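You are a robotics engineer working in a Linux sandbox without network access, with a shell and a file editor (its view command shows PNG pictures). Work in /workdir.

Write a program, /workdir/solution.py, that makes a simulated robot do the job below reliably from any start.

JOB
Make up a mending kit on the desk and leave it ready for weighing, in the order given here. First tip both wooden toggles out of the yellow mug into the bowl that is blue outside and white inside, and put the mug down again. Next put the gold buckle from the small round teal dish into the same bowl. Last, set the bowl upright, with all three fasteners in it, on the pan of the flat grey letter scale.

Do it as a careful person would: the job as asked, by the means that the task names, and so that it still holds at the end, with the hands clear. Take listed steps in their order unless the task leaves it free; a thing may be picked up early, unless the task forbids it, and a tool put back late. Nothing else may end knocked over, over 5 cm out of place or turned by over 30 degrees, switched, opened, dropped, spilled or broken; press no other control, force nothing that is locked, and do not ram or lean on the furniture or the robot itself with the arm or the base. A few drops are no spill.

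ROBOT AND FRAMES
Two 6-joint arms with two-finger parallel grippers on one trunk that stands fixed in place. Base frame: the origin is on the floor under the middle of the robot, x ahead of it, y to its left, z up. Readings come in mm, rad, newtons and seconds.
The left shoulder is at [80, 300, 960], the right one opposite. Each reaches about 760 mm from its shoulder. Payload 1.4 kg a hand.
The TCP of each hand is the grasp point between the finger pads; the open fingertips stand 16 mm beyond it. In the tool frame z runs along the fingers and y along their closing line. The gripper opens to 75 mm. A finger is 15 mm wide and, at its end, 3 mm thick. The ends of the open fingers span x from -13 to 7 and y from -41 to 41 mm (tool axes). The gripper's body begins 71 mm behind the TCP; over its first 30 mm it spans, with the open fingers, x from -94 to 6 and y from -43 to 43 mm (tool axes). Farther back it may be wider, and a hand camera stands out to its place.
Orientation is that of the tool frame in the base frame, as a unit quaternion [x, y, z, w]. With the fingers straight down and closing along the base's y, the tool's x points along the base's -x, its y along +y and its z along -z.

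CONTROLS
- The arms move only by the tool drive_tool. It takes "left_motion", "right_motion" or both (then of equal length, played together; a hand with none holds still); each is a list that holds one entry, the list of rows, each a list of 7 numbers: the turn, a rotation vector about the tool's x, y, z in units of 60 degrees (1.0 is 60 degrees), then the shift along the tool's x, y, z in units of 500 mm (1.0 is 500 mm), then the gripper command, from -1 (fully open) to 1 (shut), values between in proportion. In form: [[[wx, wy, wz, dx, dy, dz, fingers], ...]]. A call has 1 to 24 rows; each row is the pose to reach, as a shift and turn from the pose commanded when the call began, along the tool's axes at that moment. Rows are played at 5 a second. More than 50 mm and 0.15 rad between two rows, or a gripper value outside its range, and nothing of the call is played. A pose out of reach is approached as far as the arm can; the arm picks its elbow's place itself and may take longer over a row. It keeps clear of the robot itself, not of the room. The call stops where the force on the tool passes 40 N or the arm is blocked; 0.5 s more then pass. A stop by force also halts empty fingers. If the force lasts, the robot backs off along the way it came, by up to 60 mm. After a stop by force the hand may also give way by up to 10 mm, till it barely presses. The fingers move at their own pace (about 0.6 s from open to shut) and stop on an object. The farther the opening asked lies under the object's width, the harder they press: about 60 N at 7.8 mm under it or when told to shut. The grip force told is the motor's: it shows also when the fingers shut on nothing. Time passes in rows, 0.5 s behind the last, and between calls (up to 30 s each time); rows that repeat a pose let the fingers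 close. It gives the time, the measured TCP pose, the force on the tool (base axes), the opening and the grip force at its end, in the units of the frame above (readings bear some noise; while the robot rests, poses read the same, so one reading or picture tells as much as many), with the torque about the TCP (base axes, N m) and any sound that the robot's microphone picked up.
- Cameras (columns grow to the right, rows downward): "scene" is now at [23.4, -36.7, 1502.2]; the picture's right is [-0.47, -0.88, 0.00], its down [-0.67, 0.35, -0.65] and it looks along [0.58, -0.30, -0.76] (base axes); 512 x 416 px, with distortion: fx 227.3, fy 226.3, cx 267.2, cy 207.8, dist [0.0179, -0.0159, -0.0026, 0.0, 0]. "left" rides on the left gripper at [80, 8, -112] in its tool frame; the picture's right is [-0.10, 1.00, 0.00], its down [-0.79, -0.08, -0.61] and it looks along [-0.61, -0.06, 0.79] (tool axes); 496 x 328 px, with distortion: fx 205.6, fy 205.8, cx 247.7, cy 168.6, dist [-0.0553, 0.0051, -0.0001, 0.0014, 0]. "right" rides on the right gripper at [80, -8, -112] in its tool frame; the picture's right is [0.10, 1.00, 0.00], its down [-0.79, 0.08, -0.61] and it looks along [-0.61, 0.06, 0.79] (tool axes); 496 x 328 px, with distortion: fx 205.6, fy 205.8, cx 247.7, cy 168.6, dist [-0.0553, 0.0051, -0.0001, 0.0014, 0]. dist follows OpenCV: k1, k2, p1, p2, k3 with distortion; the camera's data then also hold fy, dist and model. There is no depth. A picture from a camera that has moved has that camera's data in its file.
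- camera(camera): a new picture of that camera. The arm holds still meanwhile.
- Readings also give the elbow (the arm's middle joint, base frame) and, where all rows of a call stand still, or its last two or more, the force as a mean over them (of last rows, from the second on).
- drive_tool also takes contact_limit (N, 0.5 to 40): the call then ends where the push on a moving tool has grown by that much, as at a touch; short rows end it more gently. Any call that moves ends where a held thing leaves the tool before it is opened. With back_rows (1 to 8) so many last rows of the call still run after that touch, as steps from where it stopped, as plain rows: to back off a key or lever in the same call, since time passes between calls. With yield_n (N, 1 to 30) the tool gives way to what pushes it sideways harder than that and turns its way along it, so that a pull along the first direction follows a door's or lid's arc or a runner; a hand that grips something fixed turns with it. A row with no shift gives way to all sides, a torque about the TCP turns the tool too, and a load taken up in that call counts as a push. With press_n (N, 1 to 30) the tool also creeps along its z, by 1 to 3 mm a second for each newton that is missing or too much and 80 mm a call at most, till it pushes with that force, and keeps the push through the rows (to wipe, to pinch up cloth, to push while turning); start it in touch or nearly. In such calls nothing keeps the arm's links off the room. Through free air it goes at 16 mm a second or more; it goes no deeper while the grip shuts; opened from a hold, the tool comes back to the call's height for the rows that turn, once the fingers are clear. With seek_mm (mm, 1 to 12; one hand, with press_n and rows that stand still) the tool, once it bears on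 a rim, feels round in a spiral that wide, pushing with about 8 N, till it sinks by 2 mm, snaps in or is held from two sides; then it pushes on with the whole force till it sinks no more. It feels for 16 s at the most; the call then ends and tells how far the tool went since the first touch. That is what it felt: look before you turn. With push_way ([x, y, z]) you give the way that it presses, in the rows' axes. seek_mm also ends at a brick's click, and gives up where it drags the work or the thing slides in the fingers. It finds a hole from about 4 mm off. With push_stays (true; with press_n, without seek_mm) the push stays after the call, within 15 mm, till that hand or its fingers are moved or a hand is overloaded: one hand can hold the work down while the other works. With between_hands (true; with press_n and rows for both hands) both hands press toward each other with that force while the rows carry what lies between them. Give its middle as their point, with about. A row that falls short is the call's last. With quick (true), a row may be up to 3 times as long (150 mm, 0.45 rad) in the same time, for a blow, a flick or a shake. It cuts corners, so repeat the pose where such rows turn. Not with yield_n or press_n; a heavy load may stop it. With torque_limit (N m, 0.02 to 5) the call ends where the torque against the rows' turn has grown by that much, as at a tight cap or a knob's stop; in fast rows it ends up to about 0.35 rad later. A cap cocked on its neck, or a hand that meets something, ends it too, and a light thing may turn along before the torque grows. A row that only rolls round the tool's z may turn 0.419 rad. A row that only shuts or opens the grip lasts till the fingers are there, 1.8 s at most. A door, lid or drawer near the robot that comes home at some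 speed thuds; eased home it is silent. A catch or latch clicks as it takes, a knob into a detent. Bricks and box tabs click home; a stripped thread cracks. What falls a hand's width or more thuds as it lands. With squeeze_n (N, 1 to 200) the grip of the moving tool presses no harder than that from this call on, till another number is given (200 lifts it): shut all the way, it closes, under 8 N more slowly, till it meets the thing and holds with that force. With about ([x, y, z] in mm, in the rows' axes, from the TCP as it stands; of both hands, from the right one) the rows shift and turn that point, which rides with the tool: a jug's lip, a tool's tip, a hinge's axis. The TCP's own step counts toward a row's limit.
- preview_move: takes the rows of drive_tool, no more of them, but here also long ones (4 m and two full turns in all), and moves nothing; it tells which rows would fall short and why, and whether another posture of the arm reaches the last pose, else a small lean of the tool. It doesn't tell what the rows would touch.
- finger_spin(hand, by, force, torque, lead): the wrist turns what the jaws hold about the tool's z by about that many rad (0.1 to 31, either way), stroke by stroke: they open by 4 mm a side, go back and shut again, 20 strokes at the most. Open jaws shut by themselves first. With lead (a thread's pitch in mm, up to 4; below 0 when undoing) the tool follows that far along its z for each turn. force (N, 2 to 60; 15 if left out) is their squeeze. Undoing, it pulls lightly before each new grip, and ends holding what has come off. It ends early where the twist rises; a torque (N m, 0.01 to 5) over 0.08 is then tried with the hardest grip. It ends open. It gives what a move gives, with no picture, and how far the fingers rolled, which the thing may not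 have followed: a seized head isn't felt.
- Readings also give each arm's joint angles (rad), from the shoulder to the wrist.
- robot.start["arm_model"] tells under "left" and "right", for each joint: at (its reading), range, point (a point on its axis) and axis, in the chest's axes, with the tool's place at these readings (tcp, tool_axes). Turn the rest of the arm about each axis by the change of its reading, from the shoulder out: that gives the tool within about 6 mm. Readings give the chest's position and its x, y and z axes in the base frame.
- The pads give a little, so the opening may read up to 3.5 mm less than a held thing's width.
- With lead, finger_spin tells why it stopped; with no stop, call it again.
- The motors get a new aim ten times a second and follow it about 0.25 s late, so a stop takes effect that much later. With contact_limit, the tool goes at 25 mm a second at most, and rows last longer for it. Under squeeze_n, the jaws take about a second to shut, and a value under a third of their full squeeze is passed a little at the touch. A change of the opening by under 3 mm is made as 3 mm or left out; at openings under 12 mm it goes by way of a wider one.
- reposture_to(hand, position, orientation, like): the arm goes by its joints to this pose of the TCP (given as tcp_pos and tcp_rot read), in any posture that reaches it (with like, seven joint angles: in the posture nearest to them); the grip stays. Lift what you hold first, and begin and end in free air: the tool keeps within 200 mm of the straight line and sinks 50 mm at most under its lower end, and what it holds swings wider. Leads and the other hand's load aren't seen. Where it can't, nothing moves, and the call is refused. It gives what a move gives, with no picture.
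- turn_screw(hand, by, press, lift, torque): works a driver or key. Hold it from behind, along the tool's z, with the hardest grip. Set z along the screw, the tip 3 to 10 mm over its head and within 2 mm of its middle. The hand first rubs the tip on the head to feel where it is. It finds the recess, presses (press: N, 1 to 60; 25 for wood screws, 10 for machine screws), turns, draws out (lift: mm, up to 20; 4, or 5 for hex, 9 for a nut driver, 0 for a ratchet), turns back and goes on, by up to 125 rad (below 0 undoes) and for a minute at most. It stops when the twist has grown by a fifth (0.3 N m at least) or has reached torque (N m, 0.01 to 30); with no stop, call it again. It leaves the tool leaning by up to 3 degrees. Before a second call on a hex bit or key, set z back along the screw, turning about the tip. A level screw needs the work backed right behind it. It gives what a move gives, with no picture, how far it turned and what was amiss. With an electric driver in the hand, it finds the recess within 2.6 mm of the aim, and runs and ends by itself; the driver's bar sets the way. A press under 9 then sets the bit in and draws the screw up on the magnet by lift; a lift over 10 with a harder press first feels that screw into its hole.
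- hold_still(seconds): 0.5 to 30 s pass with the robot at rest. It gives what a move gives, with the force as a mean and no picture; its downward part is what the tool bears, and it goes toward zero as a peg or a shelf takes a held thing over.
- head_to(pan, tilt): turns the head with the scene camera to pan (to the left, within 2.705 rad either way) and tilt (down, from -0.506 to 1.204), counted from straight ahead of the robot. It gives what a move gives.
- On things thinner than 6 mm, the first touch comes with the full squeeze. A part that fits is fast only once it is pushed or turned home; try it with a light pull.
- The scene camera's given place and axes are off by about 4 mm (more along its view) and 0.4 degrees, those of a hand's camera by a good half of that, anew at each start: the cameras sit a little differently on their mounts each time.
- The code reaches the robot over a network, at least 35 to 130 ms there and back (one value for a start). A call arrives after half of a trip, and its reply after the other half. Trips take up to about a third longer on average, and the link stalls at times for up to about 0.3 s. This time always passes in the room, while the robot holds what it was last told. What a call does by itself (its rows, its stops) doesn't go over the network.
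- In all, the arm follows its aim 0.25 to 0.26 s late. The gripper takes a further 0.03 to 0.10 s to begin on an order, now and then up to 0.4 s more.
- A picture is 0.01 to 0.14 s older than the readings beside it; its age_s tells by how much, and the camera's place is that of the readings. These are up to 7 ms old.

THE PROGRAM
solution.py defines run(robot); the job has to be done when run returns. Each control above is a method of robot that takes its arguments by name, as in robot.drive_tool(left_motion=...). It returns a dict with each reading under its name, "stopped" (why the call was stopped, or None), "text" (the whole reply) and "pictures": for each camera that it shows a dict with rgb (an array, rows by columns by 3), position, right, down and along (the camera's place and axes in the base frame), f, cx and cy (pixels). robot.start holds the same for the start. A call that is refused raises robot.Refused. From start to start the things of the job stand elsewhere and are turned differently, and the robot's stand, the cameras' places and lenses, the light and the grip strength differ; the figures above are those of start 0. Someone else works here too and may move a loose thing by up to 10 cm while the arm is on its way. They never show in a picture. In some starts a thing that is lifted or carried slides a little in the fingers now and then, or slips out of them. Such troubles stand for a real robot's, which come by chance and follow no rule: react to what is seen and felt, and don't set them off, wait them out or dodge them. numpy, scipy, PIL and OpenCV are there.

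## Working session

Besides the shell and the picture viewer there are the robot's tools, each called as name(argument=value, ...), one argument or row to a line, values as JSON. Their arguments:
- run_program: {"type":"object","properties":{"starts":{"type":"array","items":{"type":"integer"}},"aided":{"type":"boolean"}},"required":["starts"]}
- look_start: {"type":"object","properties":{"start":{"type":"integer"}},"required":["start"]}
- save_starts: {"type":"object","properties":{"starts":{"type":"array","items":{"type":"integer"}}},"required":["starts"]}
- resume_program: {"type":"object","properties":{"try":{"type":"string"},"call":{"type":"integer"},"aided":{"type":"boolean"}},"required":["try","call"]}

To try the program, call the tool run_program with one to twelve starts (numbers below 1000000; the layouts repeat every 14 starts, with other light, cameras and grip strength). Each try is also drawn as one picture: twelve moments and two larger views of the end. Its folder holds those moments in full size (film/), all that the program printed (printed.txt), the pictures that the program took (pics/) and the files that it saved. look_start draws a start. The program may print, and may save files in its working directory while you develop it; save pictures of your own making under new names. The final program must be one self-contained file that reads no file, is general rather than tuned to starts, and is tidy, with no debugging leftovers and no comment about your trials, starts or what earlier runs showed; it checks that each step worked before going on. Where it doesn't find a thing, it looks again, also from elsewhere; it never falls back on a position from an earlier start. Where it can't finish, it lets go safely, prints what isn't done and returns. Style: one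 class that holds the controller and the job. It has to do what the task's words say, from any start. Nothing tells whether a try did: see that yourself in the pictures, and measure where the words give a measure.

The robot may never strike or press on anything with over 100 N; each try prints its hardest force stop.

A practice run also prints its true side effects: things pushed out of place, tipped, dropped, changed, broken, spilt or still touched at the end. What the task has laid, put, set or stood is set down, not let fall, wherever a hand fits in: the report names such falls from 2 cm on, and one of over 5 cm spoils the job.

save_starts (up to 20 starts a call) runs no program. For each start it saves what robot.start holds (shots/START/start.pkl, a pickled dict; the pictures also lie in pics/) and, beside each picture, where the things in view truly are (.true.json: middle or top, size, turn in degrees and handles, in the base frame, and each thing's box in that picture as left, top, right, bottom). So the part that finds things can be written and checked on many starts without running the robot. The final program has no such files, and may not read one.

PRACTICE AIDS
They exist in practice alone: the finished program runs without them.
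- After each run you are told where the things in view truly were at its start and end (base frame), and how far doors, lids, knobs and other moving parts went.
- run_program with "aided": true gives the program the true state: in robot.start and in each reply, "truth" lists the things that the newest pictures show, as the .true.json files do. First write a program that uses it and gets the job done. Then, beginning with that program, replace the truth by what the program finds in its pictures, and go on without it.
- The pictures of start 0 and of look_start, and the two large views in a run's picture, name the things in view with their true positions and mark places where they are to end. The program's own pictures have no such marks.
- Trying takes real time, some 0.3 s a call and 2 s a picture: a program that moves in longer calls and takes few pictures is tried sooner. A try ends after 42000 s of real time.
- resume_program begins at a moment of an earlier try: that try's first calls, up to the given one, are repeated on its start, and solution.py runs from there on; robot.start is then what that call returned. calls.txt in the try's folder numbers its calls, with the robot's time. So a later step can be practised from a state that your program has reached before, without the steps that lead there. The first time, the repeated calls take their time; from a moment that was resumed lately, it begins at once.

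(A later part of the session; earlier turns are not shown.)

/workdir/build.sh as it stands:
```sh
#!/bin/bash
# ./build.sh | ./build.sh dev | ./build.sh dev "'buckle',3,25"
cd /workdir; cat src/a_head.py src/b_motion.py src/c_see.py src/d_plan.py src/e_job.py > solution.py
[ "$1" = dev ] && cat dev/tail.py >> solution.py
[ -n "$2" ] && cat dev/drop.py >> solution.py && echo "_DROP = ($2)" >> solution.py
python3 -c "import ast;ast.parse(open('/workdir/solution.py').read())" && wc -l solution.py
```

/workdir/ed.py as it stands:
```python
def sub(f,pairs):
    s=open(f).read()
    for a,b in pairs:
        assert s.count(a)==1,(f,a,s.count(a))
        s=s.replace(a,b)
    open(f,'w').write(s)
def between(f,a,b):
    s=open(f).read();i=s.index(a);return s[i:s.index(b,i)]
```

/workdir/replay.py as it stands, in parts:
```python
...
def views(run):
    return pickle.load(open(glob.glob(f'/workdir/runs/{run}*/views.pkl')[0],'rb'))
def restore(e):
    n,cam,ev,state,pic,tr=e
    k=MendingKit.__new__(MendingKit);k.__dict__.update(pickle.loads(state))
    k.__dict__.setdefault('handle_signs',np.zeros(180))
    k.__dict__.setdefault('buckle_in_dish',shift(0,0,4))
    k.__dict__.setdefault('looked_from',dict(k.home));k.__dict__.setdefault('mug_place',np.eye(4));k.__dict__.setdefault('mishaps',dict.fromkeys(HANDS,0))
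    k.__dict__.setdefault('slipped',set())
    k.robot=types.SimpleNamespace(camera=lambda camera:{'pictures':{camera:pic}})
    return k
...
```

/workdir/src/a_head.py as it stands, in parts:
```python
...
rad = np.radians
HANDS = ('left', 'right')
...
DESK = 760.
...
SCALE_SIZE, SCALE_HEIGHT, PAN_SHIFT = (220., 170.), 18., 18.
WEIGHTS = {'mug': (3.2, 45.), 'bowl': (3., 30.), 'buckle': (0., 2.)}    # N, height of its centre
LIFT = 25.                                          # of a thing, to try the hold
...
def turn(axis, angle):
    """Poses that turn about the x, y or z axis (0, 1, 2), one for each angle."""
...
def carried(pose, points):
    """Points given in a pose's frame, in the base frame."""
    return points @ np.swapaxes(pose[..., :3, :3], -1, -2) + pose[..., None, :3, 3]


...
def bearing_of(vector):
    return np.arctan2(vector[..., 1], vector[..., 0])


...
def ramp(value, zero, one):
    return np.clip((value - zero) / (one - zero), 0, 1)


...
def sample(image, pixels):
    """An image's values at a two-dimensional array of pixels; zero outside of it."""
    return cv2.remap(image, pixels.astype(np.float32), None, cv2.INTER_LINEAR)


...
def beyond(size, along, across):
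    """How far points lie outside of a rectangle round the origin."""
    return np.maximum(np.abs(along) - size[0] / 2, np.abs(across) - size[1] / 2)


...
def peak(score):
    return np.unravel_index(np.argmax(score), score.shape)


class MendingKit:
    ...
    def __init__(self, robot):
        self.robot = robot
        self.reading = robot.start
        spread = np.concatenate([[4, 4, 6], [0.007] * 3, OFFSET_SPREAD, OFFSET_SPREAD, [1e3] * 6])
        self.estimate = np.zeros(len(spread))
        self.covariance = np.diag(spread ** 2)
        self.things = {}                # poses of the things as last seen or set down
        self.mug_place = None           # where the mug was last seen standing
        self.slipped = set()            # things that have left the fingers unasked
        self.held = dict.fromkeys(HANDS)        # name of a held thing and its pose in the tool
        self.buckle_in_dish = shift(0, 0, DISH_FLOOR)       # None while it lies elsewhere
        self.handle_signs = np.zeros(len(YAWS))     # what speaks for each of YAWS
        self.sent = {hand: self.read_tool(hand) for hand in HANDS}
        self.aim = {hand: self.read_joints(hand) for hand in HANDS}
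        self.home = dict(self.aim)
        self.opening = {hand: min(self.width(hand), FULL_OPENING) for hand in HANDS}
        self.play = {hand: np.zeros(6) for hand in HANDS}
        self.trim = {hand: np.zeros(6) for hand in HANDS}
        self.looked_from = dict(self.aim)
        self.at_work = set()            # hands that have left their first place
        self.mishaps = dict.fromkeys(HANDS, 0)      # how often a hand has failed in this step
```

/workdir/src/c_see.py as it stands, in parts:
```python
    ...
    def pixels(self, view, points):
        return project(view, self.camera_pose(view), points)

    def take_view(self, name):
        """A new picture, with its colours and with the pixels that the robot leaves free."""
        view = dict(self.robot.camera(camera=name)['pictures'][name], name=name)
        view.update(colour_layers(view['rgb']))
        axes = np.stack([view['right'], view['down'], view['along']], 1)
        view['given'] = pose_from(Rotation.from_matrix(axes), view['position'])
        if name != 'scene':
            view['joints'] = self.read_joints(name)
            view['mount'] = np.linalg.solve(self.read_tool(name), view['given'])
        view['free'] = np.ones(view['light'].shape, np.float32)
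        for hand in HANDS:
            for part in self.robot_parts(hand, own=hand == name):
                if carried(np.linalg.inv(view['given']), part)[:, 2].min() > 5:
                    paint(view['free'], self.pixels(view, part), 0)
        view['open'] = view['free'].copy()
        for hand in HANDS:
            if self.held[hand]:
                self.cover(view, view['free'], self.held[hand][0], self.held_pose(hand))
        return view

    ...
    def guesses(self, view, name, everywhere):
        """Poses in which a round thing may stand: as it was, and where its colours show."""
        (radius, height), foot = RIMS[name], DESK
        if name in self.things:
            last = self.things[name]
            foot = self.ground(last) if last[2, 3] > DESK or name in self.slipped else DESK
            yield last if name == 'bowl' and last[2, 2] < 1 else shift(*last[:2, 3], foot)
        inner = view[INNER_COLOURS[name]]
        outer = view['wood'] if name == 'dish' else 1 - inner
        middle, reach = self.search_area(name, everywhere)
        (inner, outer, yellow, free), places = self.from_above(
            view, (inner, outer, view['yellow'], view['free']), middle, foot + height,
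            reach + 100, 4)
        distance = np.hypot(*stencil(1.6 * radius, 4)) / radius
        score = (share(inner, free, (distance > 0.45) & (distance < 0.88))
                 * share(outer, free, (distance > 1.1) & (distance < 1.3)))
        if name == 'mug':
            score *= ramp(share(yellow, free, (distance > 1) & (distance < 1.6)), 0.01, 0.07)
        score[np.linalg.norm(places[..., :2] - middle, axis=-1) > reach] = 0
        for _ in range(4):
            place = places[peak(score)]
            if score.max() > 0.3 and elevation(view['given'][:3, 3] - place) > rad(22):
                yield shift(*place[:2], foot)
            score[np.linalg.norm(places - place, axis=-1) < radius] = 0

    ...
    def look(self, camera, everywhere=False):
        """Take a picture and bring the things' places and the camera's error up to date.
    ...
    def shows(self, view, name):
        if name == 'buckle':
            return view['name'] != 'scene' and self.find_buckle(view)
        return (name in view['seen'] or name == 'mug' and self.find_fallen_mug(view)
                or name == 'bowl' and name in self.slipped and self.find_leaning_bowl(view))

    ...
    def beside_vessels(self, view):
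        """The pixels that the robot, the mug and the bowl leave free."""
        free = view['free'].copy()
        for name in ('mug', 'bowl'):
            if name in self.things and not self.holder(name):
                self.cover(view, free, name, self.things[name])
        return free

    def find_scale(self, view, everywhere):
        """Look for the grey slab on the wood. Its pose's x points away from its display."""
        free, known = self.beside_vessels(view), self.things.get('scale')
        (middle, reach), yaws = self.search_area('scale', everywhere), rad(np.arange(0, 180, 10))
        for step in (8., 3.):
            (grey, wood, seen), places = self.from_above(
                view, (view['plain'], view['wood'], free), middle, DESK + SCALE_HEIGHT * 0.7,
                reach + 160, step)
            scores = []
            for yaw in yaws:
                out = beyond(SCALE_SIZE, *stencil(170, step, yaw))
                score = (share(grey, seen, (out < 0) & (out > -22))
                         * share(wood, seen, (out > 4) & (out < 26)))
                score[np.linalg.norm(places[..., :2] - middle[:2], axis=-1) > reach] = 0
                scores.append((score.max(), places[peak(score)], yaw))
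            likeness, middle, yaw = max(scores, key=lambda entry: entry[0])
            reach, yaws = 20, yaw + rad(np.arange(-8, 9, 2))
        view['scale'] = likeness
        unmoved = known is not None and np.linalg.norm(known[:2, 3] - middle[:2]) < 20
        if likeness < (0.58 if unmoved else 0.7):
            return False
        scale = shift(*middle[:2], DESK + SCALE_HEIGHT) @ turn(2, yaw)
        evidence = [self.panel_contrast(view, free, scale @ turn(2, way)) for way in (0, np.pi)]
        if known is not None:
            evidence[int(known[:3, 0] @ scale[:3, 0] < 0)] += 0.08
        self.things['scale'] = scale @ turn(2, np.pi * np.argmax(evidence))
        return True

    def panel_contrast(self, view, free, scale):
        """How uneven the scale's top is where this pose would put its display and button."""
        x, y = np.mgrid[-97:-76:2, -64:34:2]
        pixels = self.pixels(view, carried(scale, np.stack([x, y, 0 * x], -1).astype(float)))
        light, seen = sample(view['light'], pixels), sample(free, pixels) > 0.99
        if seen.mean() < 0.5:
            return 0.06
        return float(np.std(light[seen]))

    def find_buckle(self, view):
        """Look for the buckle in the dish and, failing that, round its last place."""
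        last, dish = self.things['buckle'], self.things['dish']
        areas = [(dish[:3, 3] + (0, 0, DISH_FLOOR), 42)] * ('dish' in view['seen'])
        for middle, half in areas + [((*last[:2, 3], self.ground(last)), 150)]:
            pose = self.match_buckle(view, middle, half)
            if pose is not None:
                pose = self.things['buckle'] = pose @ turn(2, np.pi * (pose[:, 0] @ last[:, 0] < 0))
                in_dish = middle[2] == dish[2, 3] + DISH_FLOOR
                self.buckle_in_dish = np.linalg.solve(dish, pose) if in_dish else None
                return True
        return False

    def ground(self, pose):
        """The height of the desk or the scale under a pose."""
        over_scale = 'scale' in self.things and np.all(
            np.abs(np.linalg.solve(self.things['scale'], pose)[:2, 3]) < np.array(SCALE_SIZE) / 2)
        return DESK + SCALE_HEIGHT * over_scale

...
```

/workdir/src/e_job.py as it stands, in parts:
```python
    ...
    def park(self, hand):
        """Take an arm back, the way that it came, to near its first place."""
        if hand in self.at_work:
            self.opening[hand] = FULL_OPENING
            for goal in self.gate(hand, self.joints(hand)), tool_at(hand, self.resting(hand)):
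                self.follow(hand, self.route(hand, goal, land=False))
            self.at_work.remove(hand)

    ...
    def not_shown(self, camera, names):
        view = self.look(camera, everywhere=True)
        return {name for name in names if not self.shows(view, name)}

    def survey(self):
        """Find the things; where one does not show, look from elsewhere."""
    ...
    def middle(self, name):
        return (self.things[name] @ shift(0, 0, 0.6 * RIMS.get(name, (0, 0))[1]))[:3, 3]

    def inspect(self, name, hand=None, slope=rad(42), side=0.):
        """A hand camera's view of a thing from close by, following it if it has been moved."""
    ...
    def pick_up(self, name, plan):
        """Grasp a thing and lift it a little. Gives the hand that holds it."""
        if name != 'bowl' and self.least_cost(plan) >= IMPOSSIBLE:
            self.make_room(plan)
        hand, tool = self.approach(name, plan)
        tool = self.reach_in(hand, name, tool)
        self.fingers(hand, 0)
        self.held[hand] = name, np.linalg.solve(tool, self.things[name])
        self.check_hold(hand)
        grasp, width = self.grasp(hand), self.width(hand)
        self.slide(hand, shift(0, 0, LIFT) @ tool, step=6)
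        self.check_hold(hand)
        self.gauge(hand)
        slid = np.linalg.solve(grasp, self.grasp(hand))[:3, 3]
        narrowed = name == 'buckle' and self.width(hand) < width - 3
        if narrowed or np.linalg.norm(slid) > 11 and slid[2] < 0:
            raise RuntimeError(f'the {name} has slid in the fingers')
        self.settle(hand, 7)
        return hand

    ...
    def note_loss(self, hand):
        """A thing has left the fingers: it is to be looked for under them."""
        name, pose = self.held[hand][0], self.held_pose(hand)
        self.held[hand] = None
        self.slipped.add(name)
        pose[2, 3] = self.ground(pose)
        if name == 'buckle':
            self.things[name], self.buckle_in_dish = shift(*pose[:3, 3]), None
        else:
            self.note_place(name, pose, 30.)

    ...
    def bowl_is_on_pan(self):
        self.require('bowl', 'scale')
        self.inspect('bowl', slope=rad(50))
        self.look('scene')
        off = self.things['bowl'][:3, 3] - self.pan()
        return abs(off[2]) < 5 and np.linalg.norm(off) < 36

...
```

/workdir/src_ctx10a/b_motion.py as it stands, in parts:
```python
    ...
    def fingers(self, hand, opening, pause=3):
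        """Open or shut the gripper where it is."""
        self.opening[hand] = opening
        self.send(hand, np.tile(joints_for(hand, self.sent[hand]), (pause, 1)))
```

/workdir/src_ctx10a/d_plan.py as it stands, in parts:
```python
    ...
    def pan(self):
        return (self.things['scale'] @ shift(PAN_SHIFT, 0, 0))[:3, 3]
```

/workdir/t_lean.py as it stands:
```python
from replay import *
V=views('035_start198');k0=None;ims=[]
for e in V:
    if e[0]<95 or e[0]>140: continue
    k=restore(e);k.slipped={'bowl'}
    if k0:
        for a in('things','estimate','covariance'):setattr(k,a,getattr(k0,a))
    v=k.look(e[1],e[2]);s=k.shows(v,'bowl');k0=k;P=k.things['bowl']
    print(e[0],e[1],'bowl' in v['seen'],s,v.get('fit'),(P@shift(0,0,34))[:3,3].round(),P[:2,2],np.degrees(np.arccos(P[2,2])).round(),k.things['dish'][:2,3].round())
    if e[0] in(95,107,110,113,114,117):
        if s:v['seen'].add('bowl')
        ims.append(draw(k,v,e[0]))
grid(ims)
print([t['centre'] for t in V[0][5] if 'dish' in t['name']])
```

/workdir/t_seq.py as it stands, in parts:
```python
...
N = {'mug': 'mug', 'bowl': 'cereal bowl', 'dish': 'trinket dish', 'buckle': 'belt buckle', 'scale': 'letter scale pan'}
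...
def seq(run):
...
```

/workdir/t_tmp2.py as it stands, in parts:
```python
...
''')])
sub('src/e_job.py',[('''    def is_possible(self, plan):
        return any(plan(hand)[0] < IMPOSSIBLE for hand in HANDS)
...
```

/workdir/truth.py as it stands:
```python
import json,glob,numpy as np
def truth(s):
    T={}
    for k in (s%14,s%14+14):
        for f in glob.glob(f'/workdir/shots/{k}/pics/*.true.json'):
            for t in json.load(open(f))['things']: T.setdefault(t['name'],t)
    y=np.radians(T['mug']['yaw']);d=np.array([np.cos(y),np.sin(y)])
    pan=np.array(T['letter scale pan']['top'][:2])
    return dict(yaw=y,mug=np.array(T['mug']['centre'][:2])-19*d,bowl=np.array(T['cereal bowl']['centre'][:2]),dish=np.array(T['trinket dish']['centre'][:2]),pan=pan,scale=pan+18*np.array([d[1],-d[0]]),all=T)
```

```bash
cd /workdir && cat t_seq.py | head -30; cat > t_scale.py <<'E'
from t_seq import *
from multiprocessing import Pool
def one(run):
    o=[]
    for e,k,v in seq(run):
        T={t['name']:t for t in e[5] or []}
        if e[1]=='scene' and N['scale'] in T and 'scale' in k.things:
            t=np.array(T[N['scale']]['top'][:2])
            o.append((e[0],'scale' in v['seen'],np.linalg.norm(k.pan()[:2]-t)))
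    return run,o
if __name__=='__main__':
    R=[d.split('/')[1] for p in sys.argv[1:] for d in sorted(glob.glob(f'runs/{p}*/views.pkl'))]
    res=Pool(4).map(one,R);A=np.array([x for r,o in res for x in o])
    print(len(A),'seen',A[:,1].mean().round(2),'err pct',np.percentile(A[:,2],[50,90,99,100]).round(),'>24:',(A[:,2]>24).sum())
    for r,o in res:
        b=[f'{n}{"s" if s else ""}:{d:.0f}' for n,s,d in o if d>24]
        if b:print(r,*b[:6])
E
nproc; time python3 t_scale.py 021_start125 023_start130 027_start153 028_start154 029 033 034 035 036
```

```text
# replays all pictures of runs in order with the current seeing code (own estimate, recorded arm state)
from replay import *
N = {'mug': 'mug', 'bowl': 'cereal bowl', 'dish': 'trinket dish', 'buckle': 'belt buckle', 'scale': 'letter scale pan'}
def errs(k,v,tr):
    T={t['name']:t for t in tr or []};o=''
    for n in sorted(v['seen']):
        p=k.pan() if n=='scale' else k.things[n][:3,3];t=T.get(N[n])
        if t is None:o+=f' {n}@{p[:2].round()}';continue
        c=np.array((t.get('centre') or t['top'])[:2],float);y=rad(t.get('yaw',0))
        if n=='mug':c-=19*np.array([np.cos(y),np.sin(y)])
        o+=' %s(%.0f,%.0f)'%(n,*(p[:2]-c))
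        if n=='mug':o+='%+.0f'%np.degrees(wrapped(bearing_of(k.things[n][:,0])-y))
    return o
def seq(run):
    last=None
    for e in views(run):
        if e[2]=='gauge': continue
        k=restore(e)
        if last is not None:
            for a in('estimate','covariance','handle_signs','looked_from'):setattr(k,a,getattr(last,a))
            old=k.things;k.things=last.things
            for n in('mug','bowl'):
                if last.holder(n) and not k.holder(n):k.note_place(n,old[n],6.)
        t0=time.process_time();v=k.look(e[1],e[2]);v['time']=time.process_time()-t0;last=k
        yield e,k,v
if __name__=='__main__':
  for run in sys.argv[1:]:
    print(run)
    for e,k,v in seq(run):
        print(' ',e[0],e[1],errs(k,v,e[5]),' '.join(f'{a}={np.round(v[a],2)}' for a in('mugness','bowlcol') if a in v),'%.1fs'%v['time'])
2
421 seen 0.88 err pct [ 8. 26. 72. 72.] >24: 56
021_start125 1s:44 25s:36 59s:36
023_start130 9s:26
027_start153 1s:36 9s:33 26s:33 47s:33 65s:31 77s:31
028_start154 136s:35 139s:35 142s:32 148s:39 169s:35 172s:35
029_start167 7s:37 22s:42 50s:41 69:41 91s:38 105s:38
034_start181 43s:42 48s:34 62s:34 77:34
034_start186 56s:26 133s:26 172s:26 198s:28 268s:28 278s:26
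034_start200 93s:28 110:28 117:28 129s:24 140:24 159s:26
034_start214 103s:26
035_start201 125s:34
035_start228 81s:25 100s:25 118:25 208s:26
036_start198 97s:72 102:72 125s:72 129:72 140:72 150:72
real	1m3.922s
user	2m3.142s
sys	0m1.952s
```

```bash
cd /workdir && cat > t_tmp.py <<'E'
from ed import *
sub('src/c_see.py',[
('''        """Look for the grey slab on the wood. Its pose's x points away from its display."""
''','''        """Look for the grey slab on the wood; it takes a clearer picture to find it anew than to
        find it where it was. Its pose's x points away from its display."""
'''),
('''                score[np.linalg.norm(places[..., :2] - middle[:2], axis=-1) > reach] = 0
                scores.append((score.max(), places[peak(score)], yaw))
''','''                if known is not None:
                    away = np.linalg.norm(places[..., :2] - known[:2, 3], axis=-1)
                    score += ((0.05 + 0.1 * ramp(away, 30, 6))
                              * ramp(abs(np.sin(yaw - bearing_of(known[:, 0]))), 0.7, 0.1))
                score[np.linalg.norm(places[..., :2] - middle[:2], axis=-1) > reach] = 0
                scores.append((score.max(), places[peak(score)], yaw))
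'''),
('''        unmoved = known is not None and np.linalg.norm(known[:2, 3] - middle[:2]) < 20
        if likeness < (0.58 if unmoved else 0.7):
''','''        if likeness < 0.72:
'''),
])
E
python3 t_tmp.py; python3 t_scale.py 021_start125 023_start130 027_start153 028_start154 029 033 034 035 036; python3 replay.py 021_start125:1,25 027_start153:1 029_start167:22 034_start181:43 035_start201:125
```

```text
421 seen 0.9 err pct [ 8. 26. 39. 44.] >24: 54
021_start125 1s:44 25s:39 59s:36
027_start153 1s:36 9s:33 26s:33 47s:33 65s:31 77s:31
028_start154 136s:35 139s:35 142s:32 148s:39 169s:35 172s:35
029_start167 7s:39 22s:42 50s:39 69:39 91s:36 105s:39
034_start181 43s:42 48s:37 62s:34 77:34
034_start186 133s:25 172s:25 198s:26 214s:25 232:25 268s:25
034_start200 93s:25 110:25 117:25 129s:25 159s:25
034_start214 103s:26
035_start201 125s:34
035_start228 81s:26 151s:26 167:26 170:26 172s:32 174s:26
021_start125 1 {'mug', 'bowl', 'scale', 'dish'}
021_start125 25 {'bowl', 'scale', 'dish'}
027_start153 1 {'mug', 'bowl', 'scale', 'dish'}
029_start167 22 {'bowl', 'scale', 'dish'}
034_start181 43 {'mug', 'bowl', 'scale', 'dish'}
035_start201 125 {'mug', 'scale', 'dish'}
```

View /workdir/v/a.png

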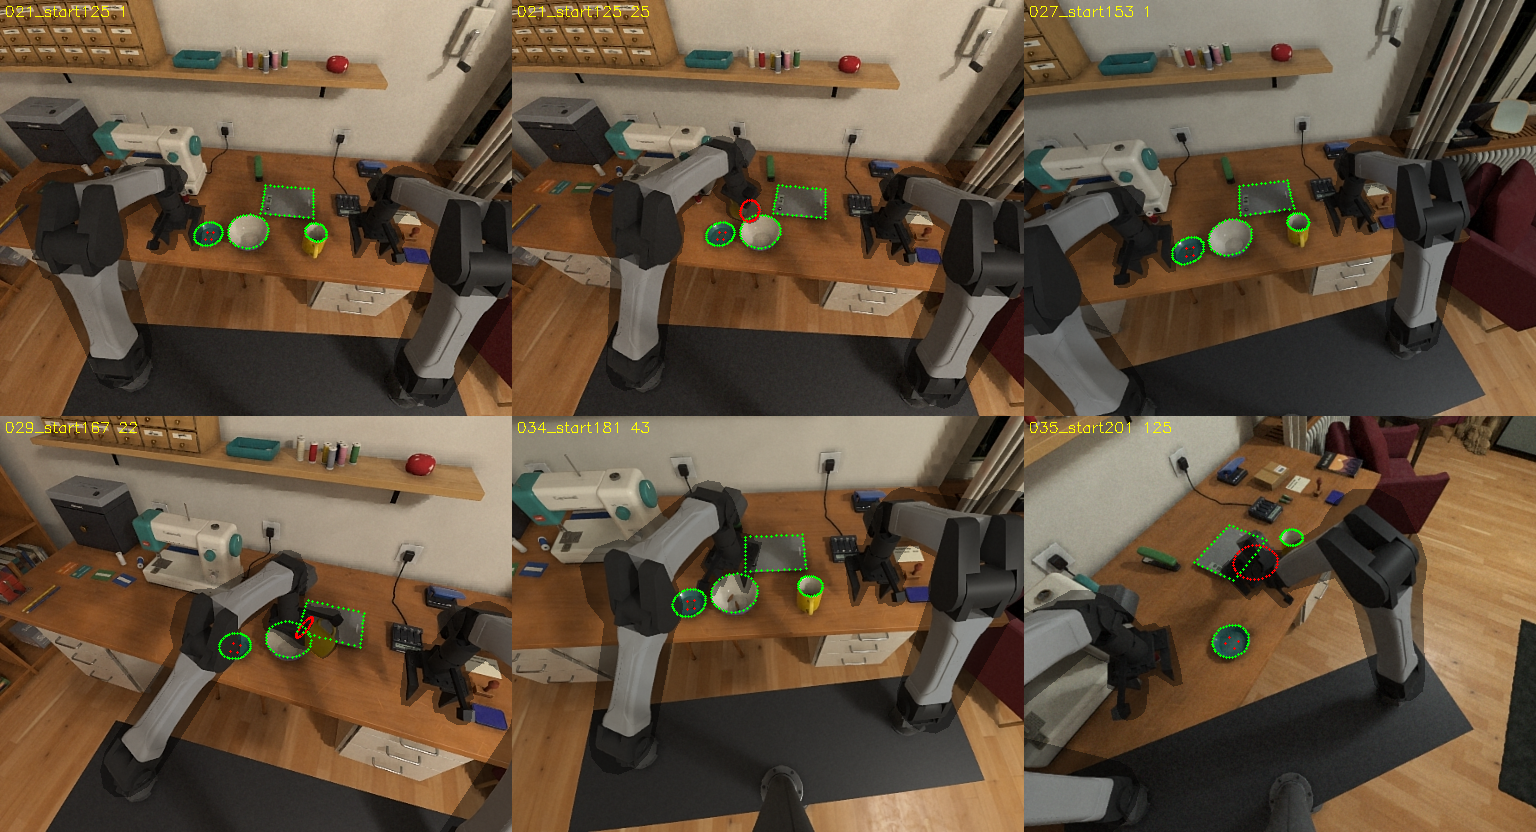

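```bash
cd /workdir && cat > t_panel.py <<'E'
from replay import *
from multiprocessing import Pool
def one(run):
    out=[]
    for e in views(run):
        if e[1]!='scene' or not e[5]: continue
        T={t['name']:t for t in e[5]}
        if 'letter scale pan' not in T or 'letter scale' not in T: continue
        k=restore(e);v=k.look(e[1],e[2])
        if 'scale' not in v['seen']:continue
        S=k.things['scale'];d=np.array(T['letter scale pan']['top'][:2])-T['letter scale']['centre'][:2]
        if S[:2,0]@d<0:S=S@turn(2,np.pi)
        x,y=np.mgrid[-120:121:2,-94:95:2]
        px=k.pixels(v,carried(S,np.stack([x,y,0*x],-1).astype(float)))
        fr=k.beside_vessels(v)
        out.append((run,e[0],sample(v['rgb'],px),sample(v['light'],px),sample(fr,px),[k.panel_contrast(v,fr,S@turn(2,w)) for w in(0,np.pi)]))
    return out
if __name__=='__main__':
    R=[d.split('/')[1] for p in ('021','023','025','026','027','028','029','03') for d in sorted(glob.glob(f'runs/{p}*/views.pkl'))]
    A=[x for o in Pool(2).map(one,R) for x in o];pickle.dump(A,open('v/panels.pkl','wb'));print(len(A))
E
python3 t_panel.py; cat > t_tmp.py <<'E'
import pickle,numpy as np,cv2
A=pickle.load(open('v/panels.pkl','rb'))
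F=[a for a in A if a[1]==1];print(len(F),sum(a[5][0]<a[5][1] for a in F),sum(a[5][0]<a[5][1] for a in A),sum(a[5][0]+.08<a[5][1] for a in A))
F.sort(key=lambda a:a[5][0]-a[5][1]);B=sorted(A,key=lambda a:a[5][0]-a[5][1])
ims=[]
for a in F[:8]+F[8::9][:8]+B[:8]:
    im=a[2][:,:,::-1].astype(float);im=np.clip(im*120/np.median(im),0,255)*(.5+.5*a[4][...,None]);im=cv2.resize(im.astype(np.uint8),None,fx=2,fy=2)
    cv2.putText(im,a[0][9:]+' %.2f %.2f'%tuple(a[5]),(2,12),0,.45,(0,255,255));ims.append(im)
ims+=[ims[0]*0]*(-len(ims)%8)
cv2.imwrite('v/a.png',np.vstack([np.hstack(ims[i:i+8]) for i in range(0,len(ims),8)]))
E
python3 t_tmp.py
```

```text
508
30 2 47 4
```

View /workdir/v/a.png

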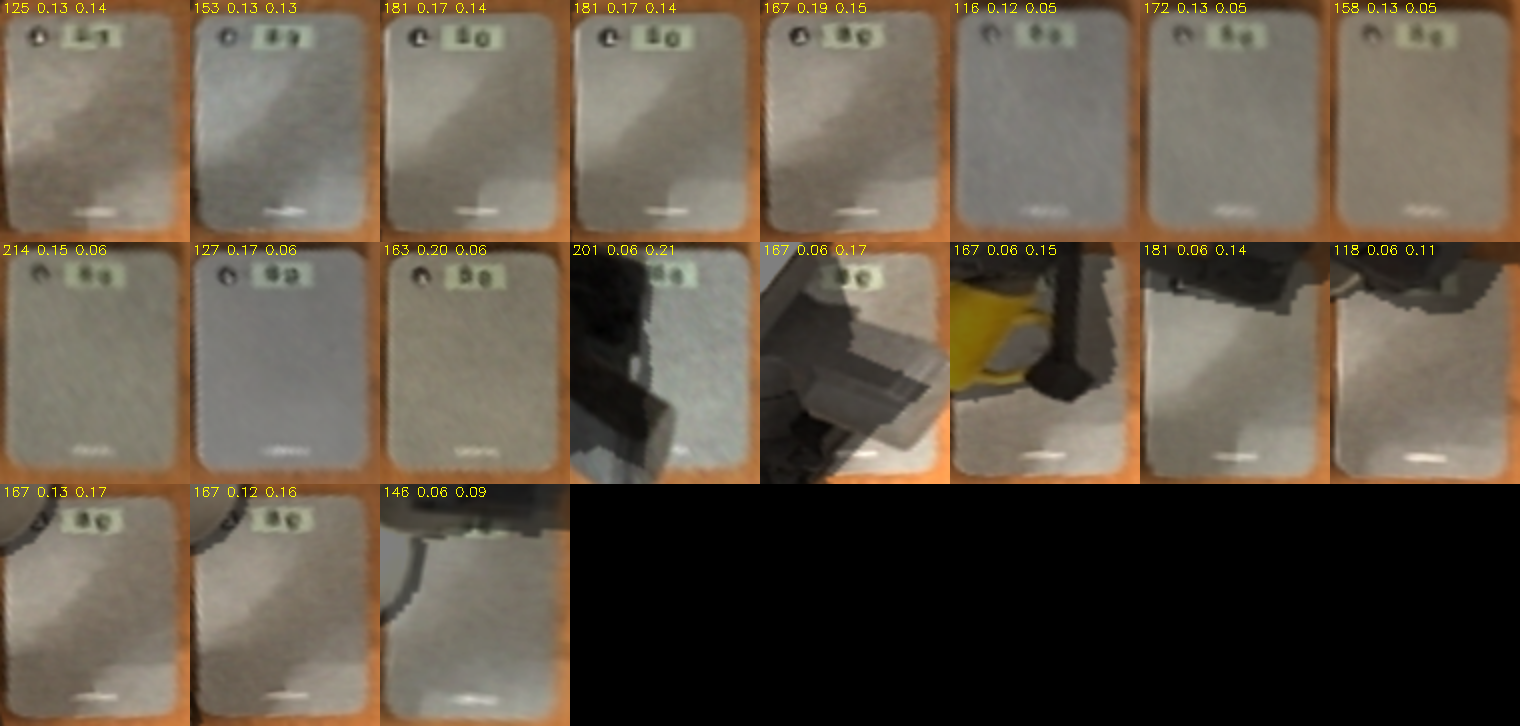

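```bash
cd /workdir && cat > t_tmp.py <<'E'
import pickle,numpy as np,cv2
np.set_printoptions(precision=3,suppress=True)
A=pickle.load(open('v/panels.pkl','rb'))
x,y=np.mgrid[-120:121:2,-94:95:2]
def feats(rgb,light,free):
    L=np.log(cv2.GaussianBlur(rgb.astype(np.float32),(0,0),1.4)+6);g=2*L[...,1]-L[...,0]-L[...,2]
    out=np.maximum(abs(x+86)-11,abs(y)-28);ok=free>.99
    a,b=(out<0)&ok,(out>4)&(out<14)&ok&(x>-100)
    if a.sum()<.5*(out<0).sum() or b.sum()<20:return np.nan,np.nan
    bh=cv2.morphologyEx(light,cv2.MORPH_BLACKHAT,np.ones((11,11)))
    return g[a].mean()-np.median(g[b]),bh[a].mean()
F=np.array([[feats(*a[2:5]),feats(*(i[::-1,::-1].copy() for i in a[2:5]))] for a in A])
for j in (0,1):
    for s in (0,1):print(j,s,np.nanpercentile(F[:,s,j],[0,1,5,50,95,99,100]),np.isnan(F[:,s,j]).mean())
E
python3 t_tmp.py
```

```text
0 0 [-0.006 -0.     0.087  0.111  0.126  0.133  0.137] 0.2106299212598425
0 1 [-0.022 -0.017 -0.013 -0.005  0.005  0.009  0.011] 0.33661417322834647
1 0 [0.005 0.012 0.047 0.084 0.124 0.135 0.148] 0.2106299212598425
1 1 [0.    0.    0.001 0.003 0.007 0.009 0.019] 0.33661417322834647
```

```bash
cd /workdir && cat > t_tmp.py <<'E'
from ed import *
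sub('src/c_see.py',[
(between('src/c_see.py','    def panel_contrast','    def find_buckle'),'''    def display_tint(self, view, free, scale):
        """How much greener than its surround the place is where this pose puts the display."""
        x, y = np.mgrid[-97:-60:2, -42:43:2].astype(float)
        pixels = self.pixels(view, carried(scale, np.stack([x, y, 0 * x], -1)))
        green, seen = -sample(view['red'] + view['blue'], pixels), sample(free, pixels) > 0.99
        if seen.mean() < 0.7:
            return DISPLAY_TINT / 2
        out = beyond(DISPLAY_SIZE, x + DISPLAY_SHIFT, y)
        return green[seen & (out < 0)].mean() - np.median(green[seen & (out > 4)])

'''),
('self.panel_contrast(','self.display_tint('),
('] += 0.08','] += 0.6 * DISPLAY_TINT'),
])
sub('src/a_head.py',[('''WEIGHTS = {''','''DISPLAY_SIZE, DISPLAY_SHIFT, DISPLAY_TINT = (22., 56.), 86., 0.11
WEIGHTS = {'''),
('''        self.slipped = set()            # things that have left the fingers unasked
''','''        self.handled = set()            # things that a hand has gripped
''')])
sub('src/c_see.py',[("foot = self.ground(last) if last[2, 3] > DESK or name in self.slipped else DESK","foot = self.ground(last) if name in self.handled else DESK"),
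("name in self.slipped and","name in self.handled and")])
sub('src/e_job.py',[('''        self.slipped.add(name)
''',''),
('''        self.fingers(hand, 0)
        self.held[hand] = name,''','''        self.handled.add(name)
        self.fingers(hand, 0)
        self.held[hand] = name,'''),
('''        self.inspect('bowl', slope=rad(50))
        self.look('scene')
        off =''','''        for hand in HANDS:
            self.park(hand)
        if self.not_shown('scene', {'bowl', 'scale'}):
            self.survey()
            self.inspect('bowl')
        off ='''),
])
sub('replay.py',[("'slipped',set()","'handled',{'mug','bowl'} if n>20 else set()")])
E
python3 t_tmp.py; sed -i "s/k.slipped=/k.handled=/" t_lean.py; python3 t_scale.py 021_start125 023_start130 027_start153 028_start154 029 033 034 035 036
```

```text
421 seen 0.9 err pct [ 7. 22. 26. 32.] >24: 23
034_start186 133s:25 172s:25 198s:26 214s:25 232:25 268s:25
034_start200 93s:25 110:25 117:25 129s:25 159s:25
034_start214 103s:26
035_start228 81s:26 151s:26 167:26 170:26 172s:32 174s:26
```

```bash
cd /workdir && for r in 034_start186 034_start200 034_start214 035_start228; do echo $r; grep "look scene" runs/$r/log.txt | sed -n '1p;8p;$p' | cut -c1-130; done; python3 - <<'E'
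import pickle,glob,numpy as np
for f in sorted(glob.glob('runs/0[23][0-9]*/log.pkl'))[-28:]:
    T={}
    for n,kw,o in pickle.load(open(f,'rb')):
        T.update({t['name']:t for t in o.get('truth') or []})
    if 'cereal bowl' in T: print(f[5:17],np.array(T['cereal bowl']['centre'][:2])-T['letter scale pan']['top'][:2],T['letter scale pan']['top'][:2],end=' | ')
E
python3 replay.py 035_start228:1,81,172
```

```text
034_start186
#1 look scene: bowl[-0. 10.] dish[-0. 10.] mug[-4. 13.]+7deg scale[-1. 12.] (scale 0.87) (mugness 0.68)
#133 look scene: bowl[20.  1.] dish[16.  1.] mug[21.  4.]+6deg scale[23.  9.] (scale 0.68) (mugness 0.70)
#288 look scene: bowl[19.  3.] dish[16.  0.] mug[21.  5.]+4deg scale[23.  4.] (scale 0.76) (mugness 0.66)
034_start200
#1 look scene: bowl[ 0. -2.] dish[-0. -2.] mug[-1. -0.]+7deg scale[ 2. -2.] (scale 0.84) (mugness 0.64)
#117 look scene: dish[19. -8.] mug[22. -9.]+1deg (scale 0.52) (mugness 0.62)
#159 look scene: bowl[21. -9.] dish[16. -9.] mug[21. -8.]+9deg scale[26. -8.] (scale 0.76) (mugness 0.64)
034_start214
#1 look scene: bowl[-2.  4.] dish[-2.  6.] mug[-5.  6.]+7deg scale[2. 6.] (scale 0.89) (mugness 0.69)
#93 look scene: bowl[18. -5.] dish[15. -3.] mug[20. -2.]+3deg (scale 0.49) (mugness 0.70)
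#113 look scene: bowl[18. -5.] dish[14. -4.] mug[18. -3.]+5deg scale[23. -1.] (scale 0.77) (mugness 0.71)
035_start228
#1 look scene: bowl[ 0. -2.] dish[-4. -0.] mug[-1. -1.]+7deg scale[2. 1.] (scale 0.87) (mugness 0.63)
#126 look scene: bowl[19. -7.] dish[14. -4.] mug[21. -2.]-2deg scale[17. -3.] (scale 0.72) (mugness 0.61)
#208 look scene: bowl[22. -7.] dish[10. -3.] mug[16. -8.]+0deg scale[26. -3.] (scale 0.73) (mugness 0.60)
031_start160 [-248.   83.] [736.0, -60.0] | 031_start163 [-208. -145.] [722.0, 53.0] | 031_start164 [-223.   85.] [656.0, -103.0] | 031_start170 [-292.  -45.] [703.0, 5.0] | 032_start172 [ -92. -238.] [581.0, 488.0] | 032_start173 [-268.  -65.] [744.0, -81.0] | 032_start174 [-248.   83.] [736.0, -60.0] | 032_start175 [-274.  -88.] [735.0, 96.0] | 032_start177 [-178. -125.] [722.0, 53.0] | 032_start178 [-223.   88.] [656.0, -103.0] | 033_start181 [-199.  172.] [693.0, -82.0] | 033_start183 [-9.  2.] [714.0, 11.0] | 033_start184 [-3. -9.] [703.0, 5.0] | 033_start185 [-4. -7.] [765.0, -115.0] | 033_start186 [ -91. -238.] [581.0, 488.0] | 033_start188 [-7.  7.] [736.0, -60.0] | 033_start189 [  0. -10.] [735.0, 96.0] | 033_start192 [-3. -7.] [656.0, -103.0] | 034_start181 [5. 1.] [693.0, -82.0] | 034_start186 [14. -2.] [581.0, 488.0] | 034_start200 [8. 0.] [581.0, 488.0] | 034_start214 [10.  1.] [581.0, 488.0] | 035_start196 [10.  1.] [691.0, -102.0] | 035_start198 [-178.   55.] [703.0, 5.0] | 035_start199 [-11.  -9.] [765.0, -115.0] | 035_start201 [-2.  2.] [744.0, -81.0] | 035_start228 [-8. -9.] [581.0, 488.0] | 036_start198 [-58.  -3.] [704.0, 5.0] | 035_start228 1 {'mug', 'dish', 'scale', 'bowl'}
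035_start228 81 {'mug', 'dish', 'scale', 'bowl'}
035_start228 172 {'mug', 'dish', 'bowl'}
```

View /workdir/v/a.png

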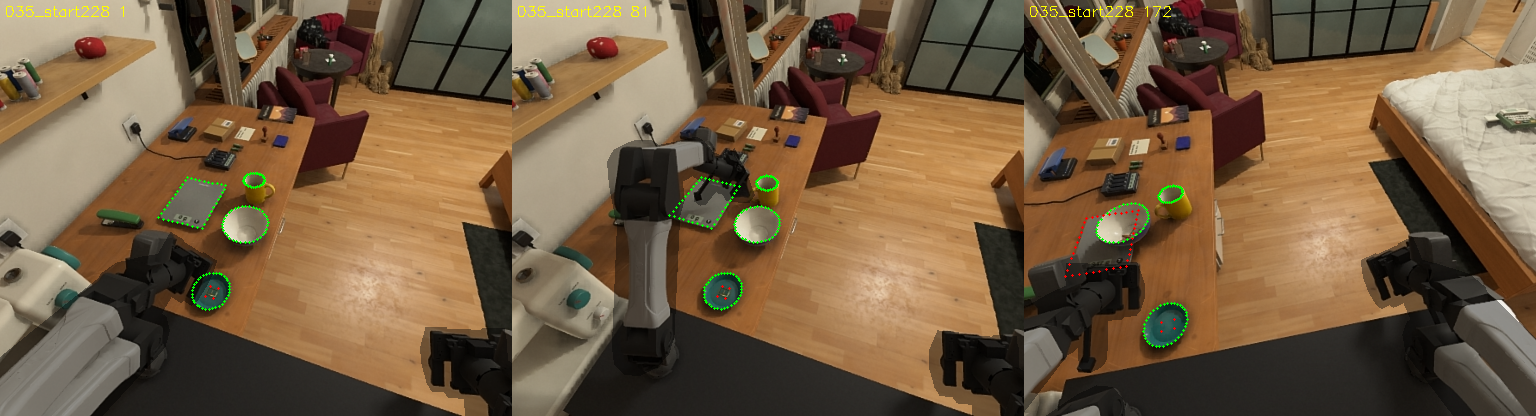

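```bash
cd /workdir; timeout 550 python3 t_mock.py 2>&1 | tail -16 | cut -c1-200; ./build.sh dev "'mug',9,19"
```

```text
The mending kit stands on the scale.
6  [50,7] [26,7] mug:left [16,9,z105,n16] {tip cost 3.0 tilt 132 lipz 60 way 91} [12,9,z105,n16] [20,10] [22,10] [35,9] buckle:left (grasp -20 up 4 [55.] z78 lay [70. 64. 52. 38.]) [23,12,z76,n19] [28
The mending kit stands on the scale.
7  [59,8] [32,8] mug:right [16,11,z110,n18] {tip cost 3.4 tilt 132 lipz 60 way 118} [12,11,z100,n18] [20,11] [35,11] [38,15] buckle:left (grasp -20 up 5 [65.] z89 lay [70. 64. 52. 38.]) [17,11,z93,n21
The mending kit stands on the scale.
8  [22,19] [25,19] mug:right [9,14,z101,n19] {tip cost 2.9 tilt 132 lipz 60 way 54} [13,14,z106,n19] [17,16] [28,16] [32,16] buckle:right (grasp -20 up 4 [55.] z78 lay [70. 64. 52. 38.]) [23,17,z77,n2
The mending kit stands on the scale.
9  [21,7] [23,7] mug:right [16,12,z109,n17] {tip cost 2.5 tilt 132 lipz 60 way 68} [12,11,z105,n17] [17,12] [25,12] [32,10] buckle:right (grasp -20 up 4 [55.] z78 lay [70. 64. 52. 38.]) [24,12,z77,n19
The mending kit stands on the scale.
10  [25,22] [27,6] mug:right [8,11,z101,n26] {tip cost 4.0 tilt 132 lipz 60 way 128} [20,8,z106,n26] [19,6] [21,13] [40,7] buckle:left (grasp -15 up 4 [55.] z77 lay [70. 64. 52. 38.]) [23,15,z76,n17] 
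The mending kit stands on the scale.
11  [22,20] [27,20] mug:right [16,22,z109,n16] {tip cost 2.8 tilt 132 lipz 60 way 98} [13,22,z108,n17] [20,20] [24,20] [18,17] buckle:right (grasp -15 up 4 [55.] z78 lay [70. 64. 52. 38.]) [22,18,z77,
The mending kit stands on the scale.
12  [59,8] [32,8] mug:right [16,12,z109,n16] {tip cost 3.7 tilt 132 lipz 77 way 52} [12,12,z110,n15] [16,6] [36,6] [37,17] buckle:left (grasp -20 up 4 [55.] z77 lay [70. 64. 52. 38.]) [22,14,z74,n18] 
The mending kit stands on the scale.
13  [45,13] [29,13] mug:left [15,14,z105,n16] {tip cost 2.9 tilt 132 lipz 60 way 117} [12,14,z100,n17] [17,9] [25,9] [34,19] buckle:left (grasp -20 up 4 [55.] z77 lay [70. 64. 52. 38.]) [23,21,z76,n19
1735 solution.py
```

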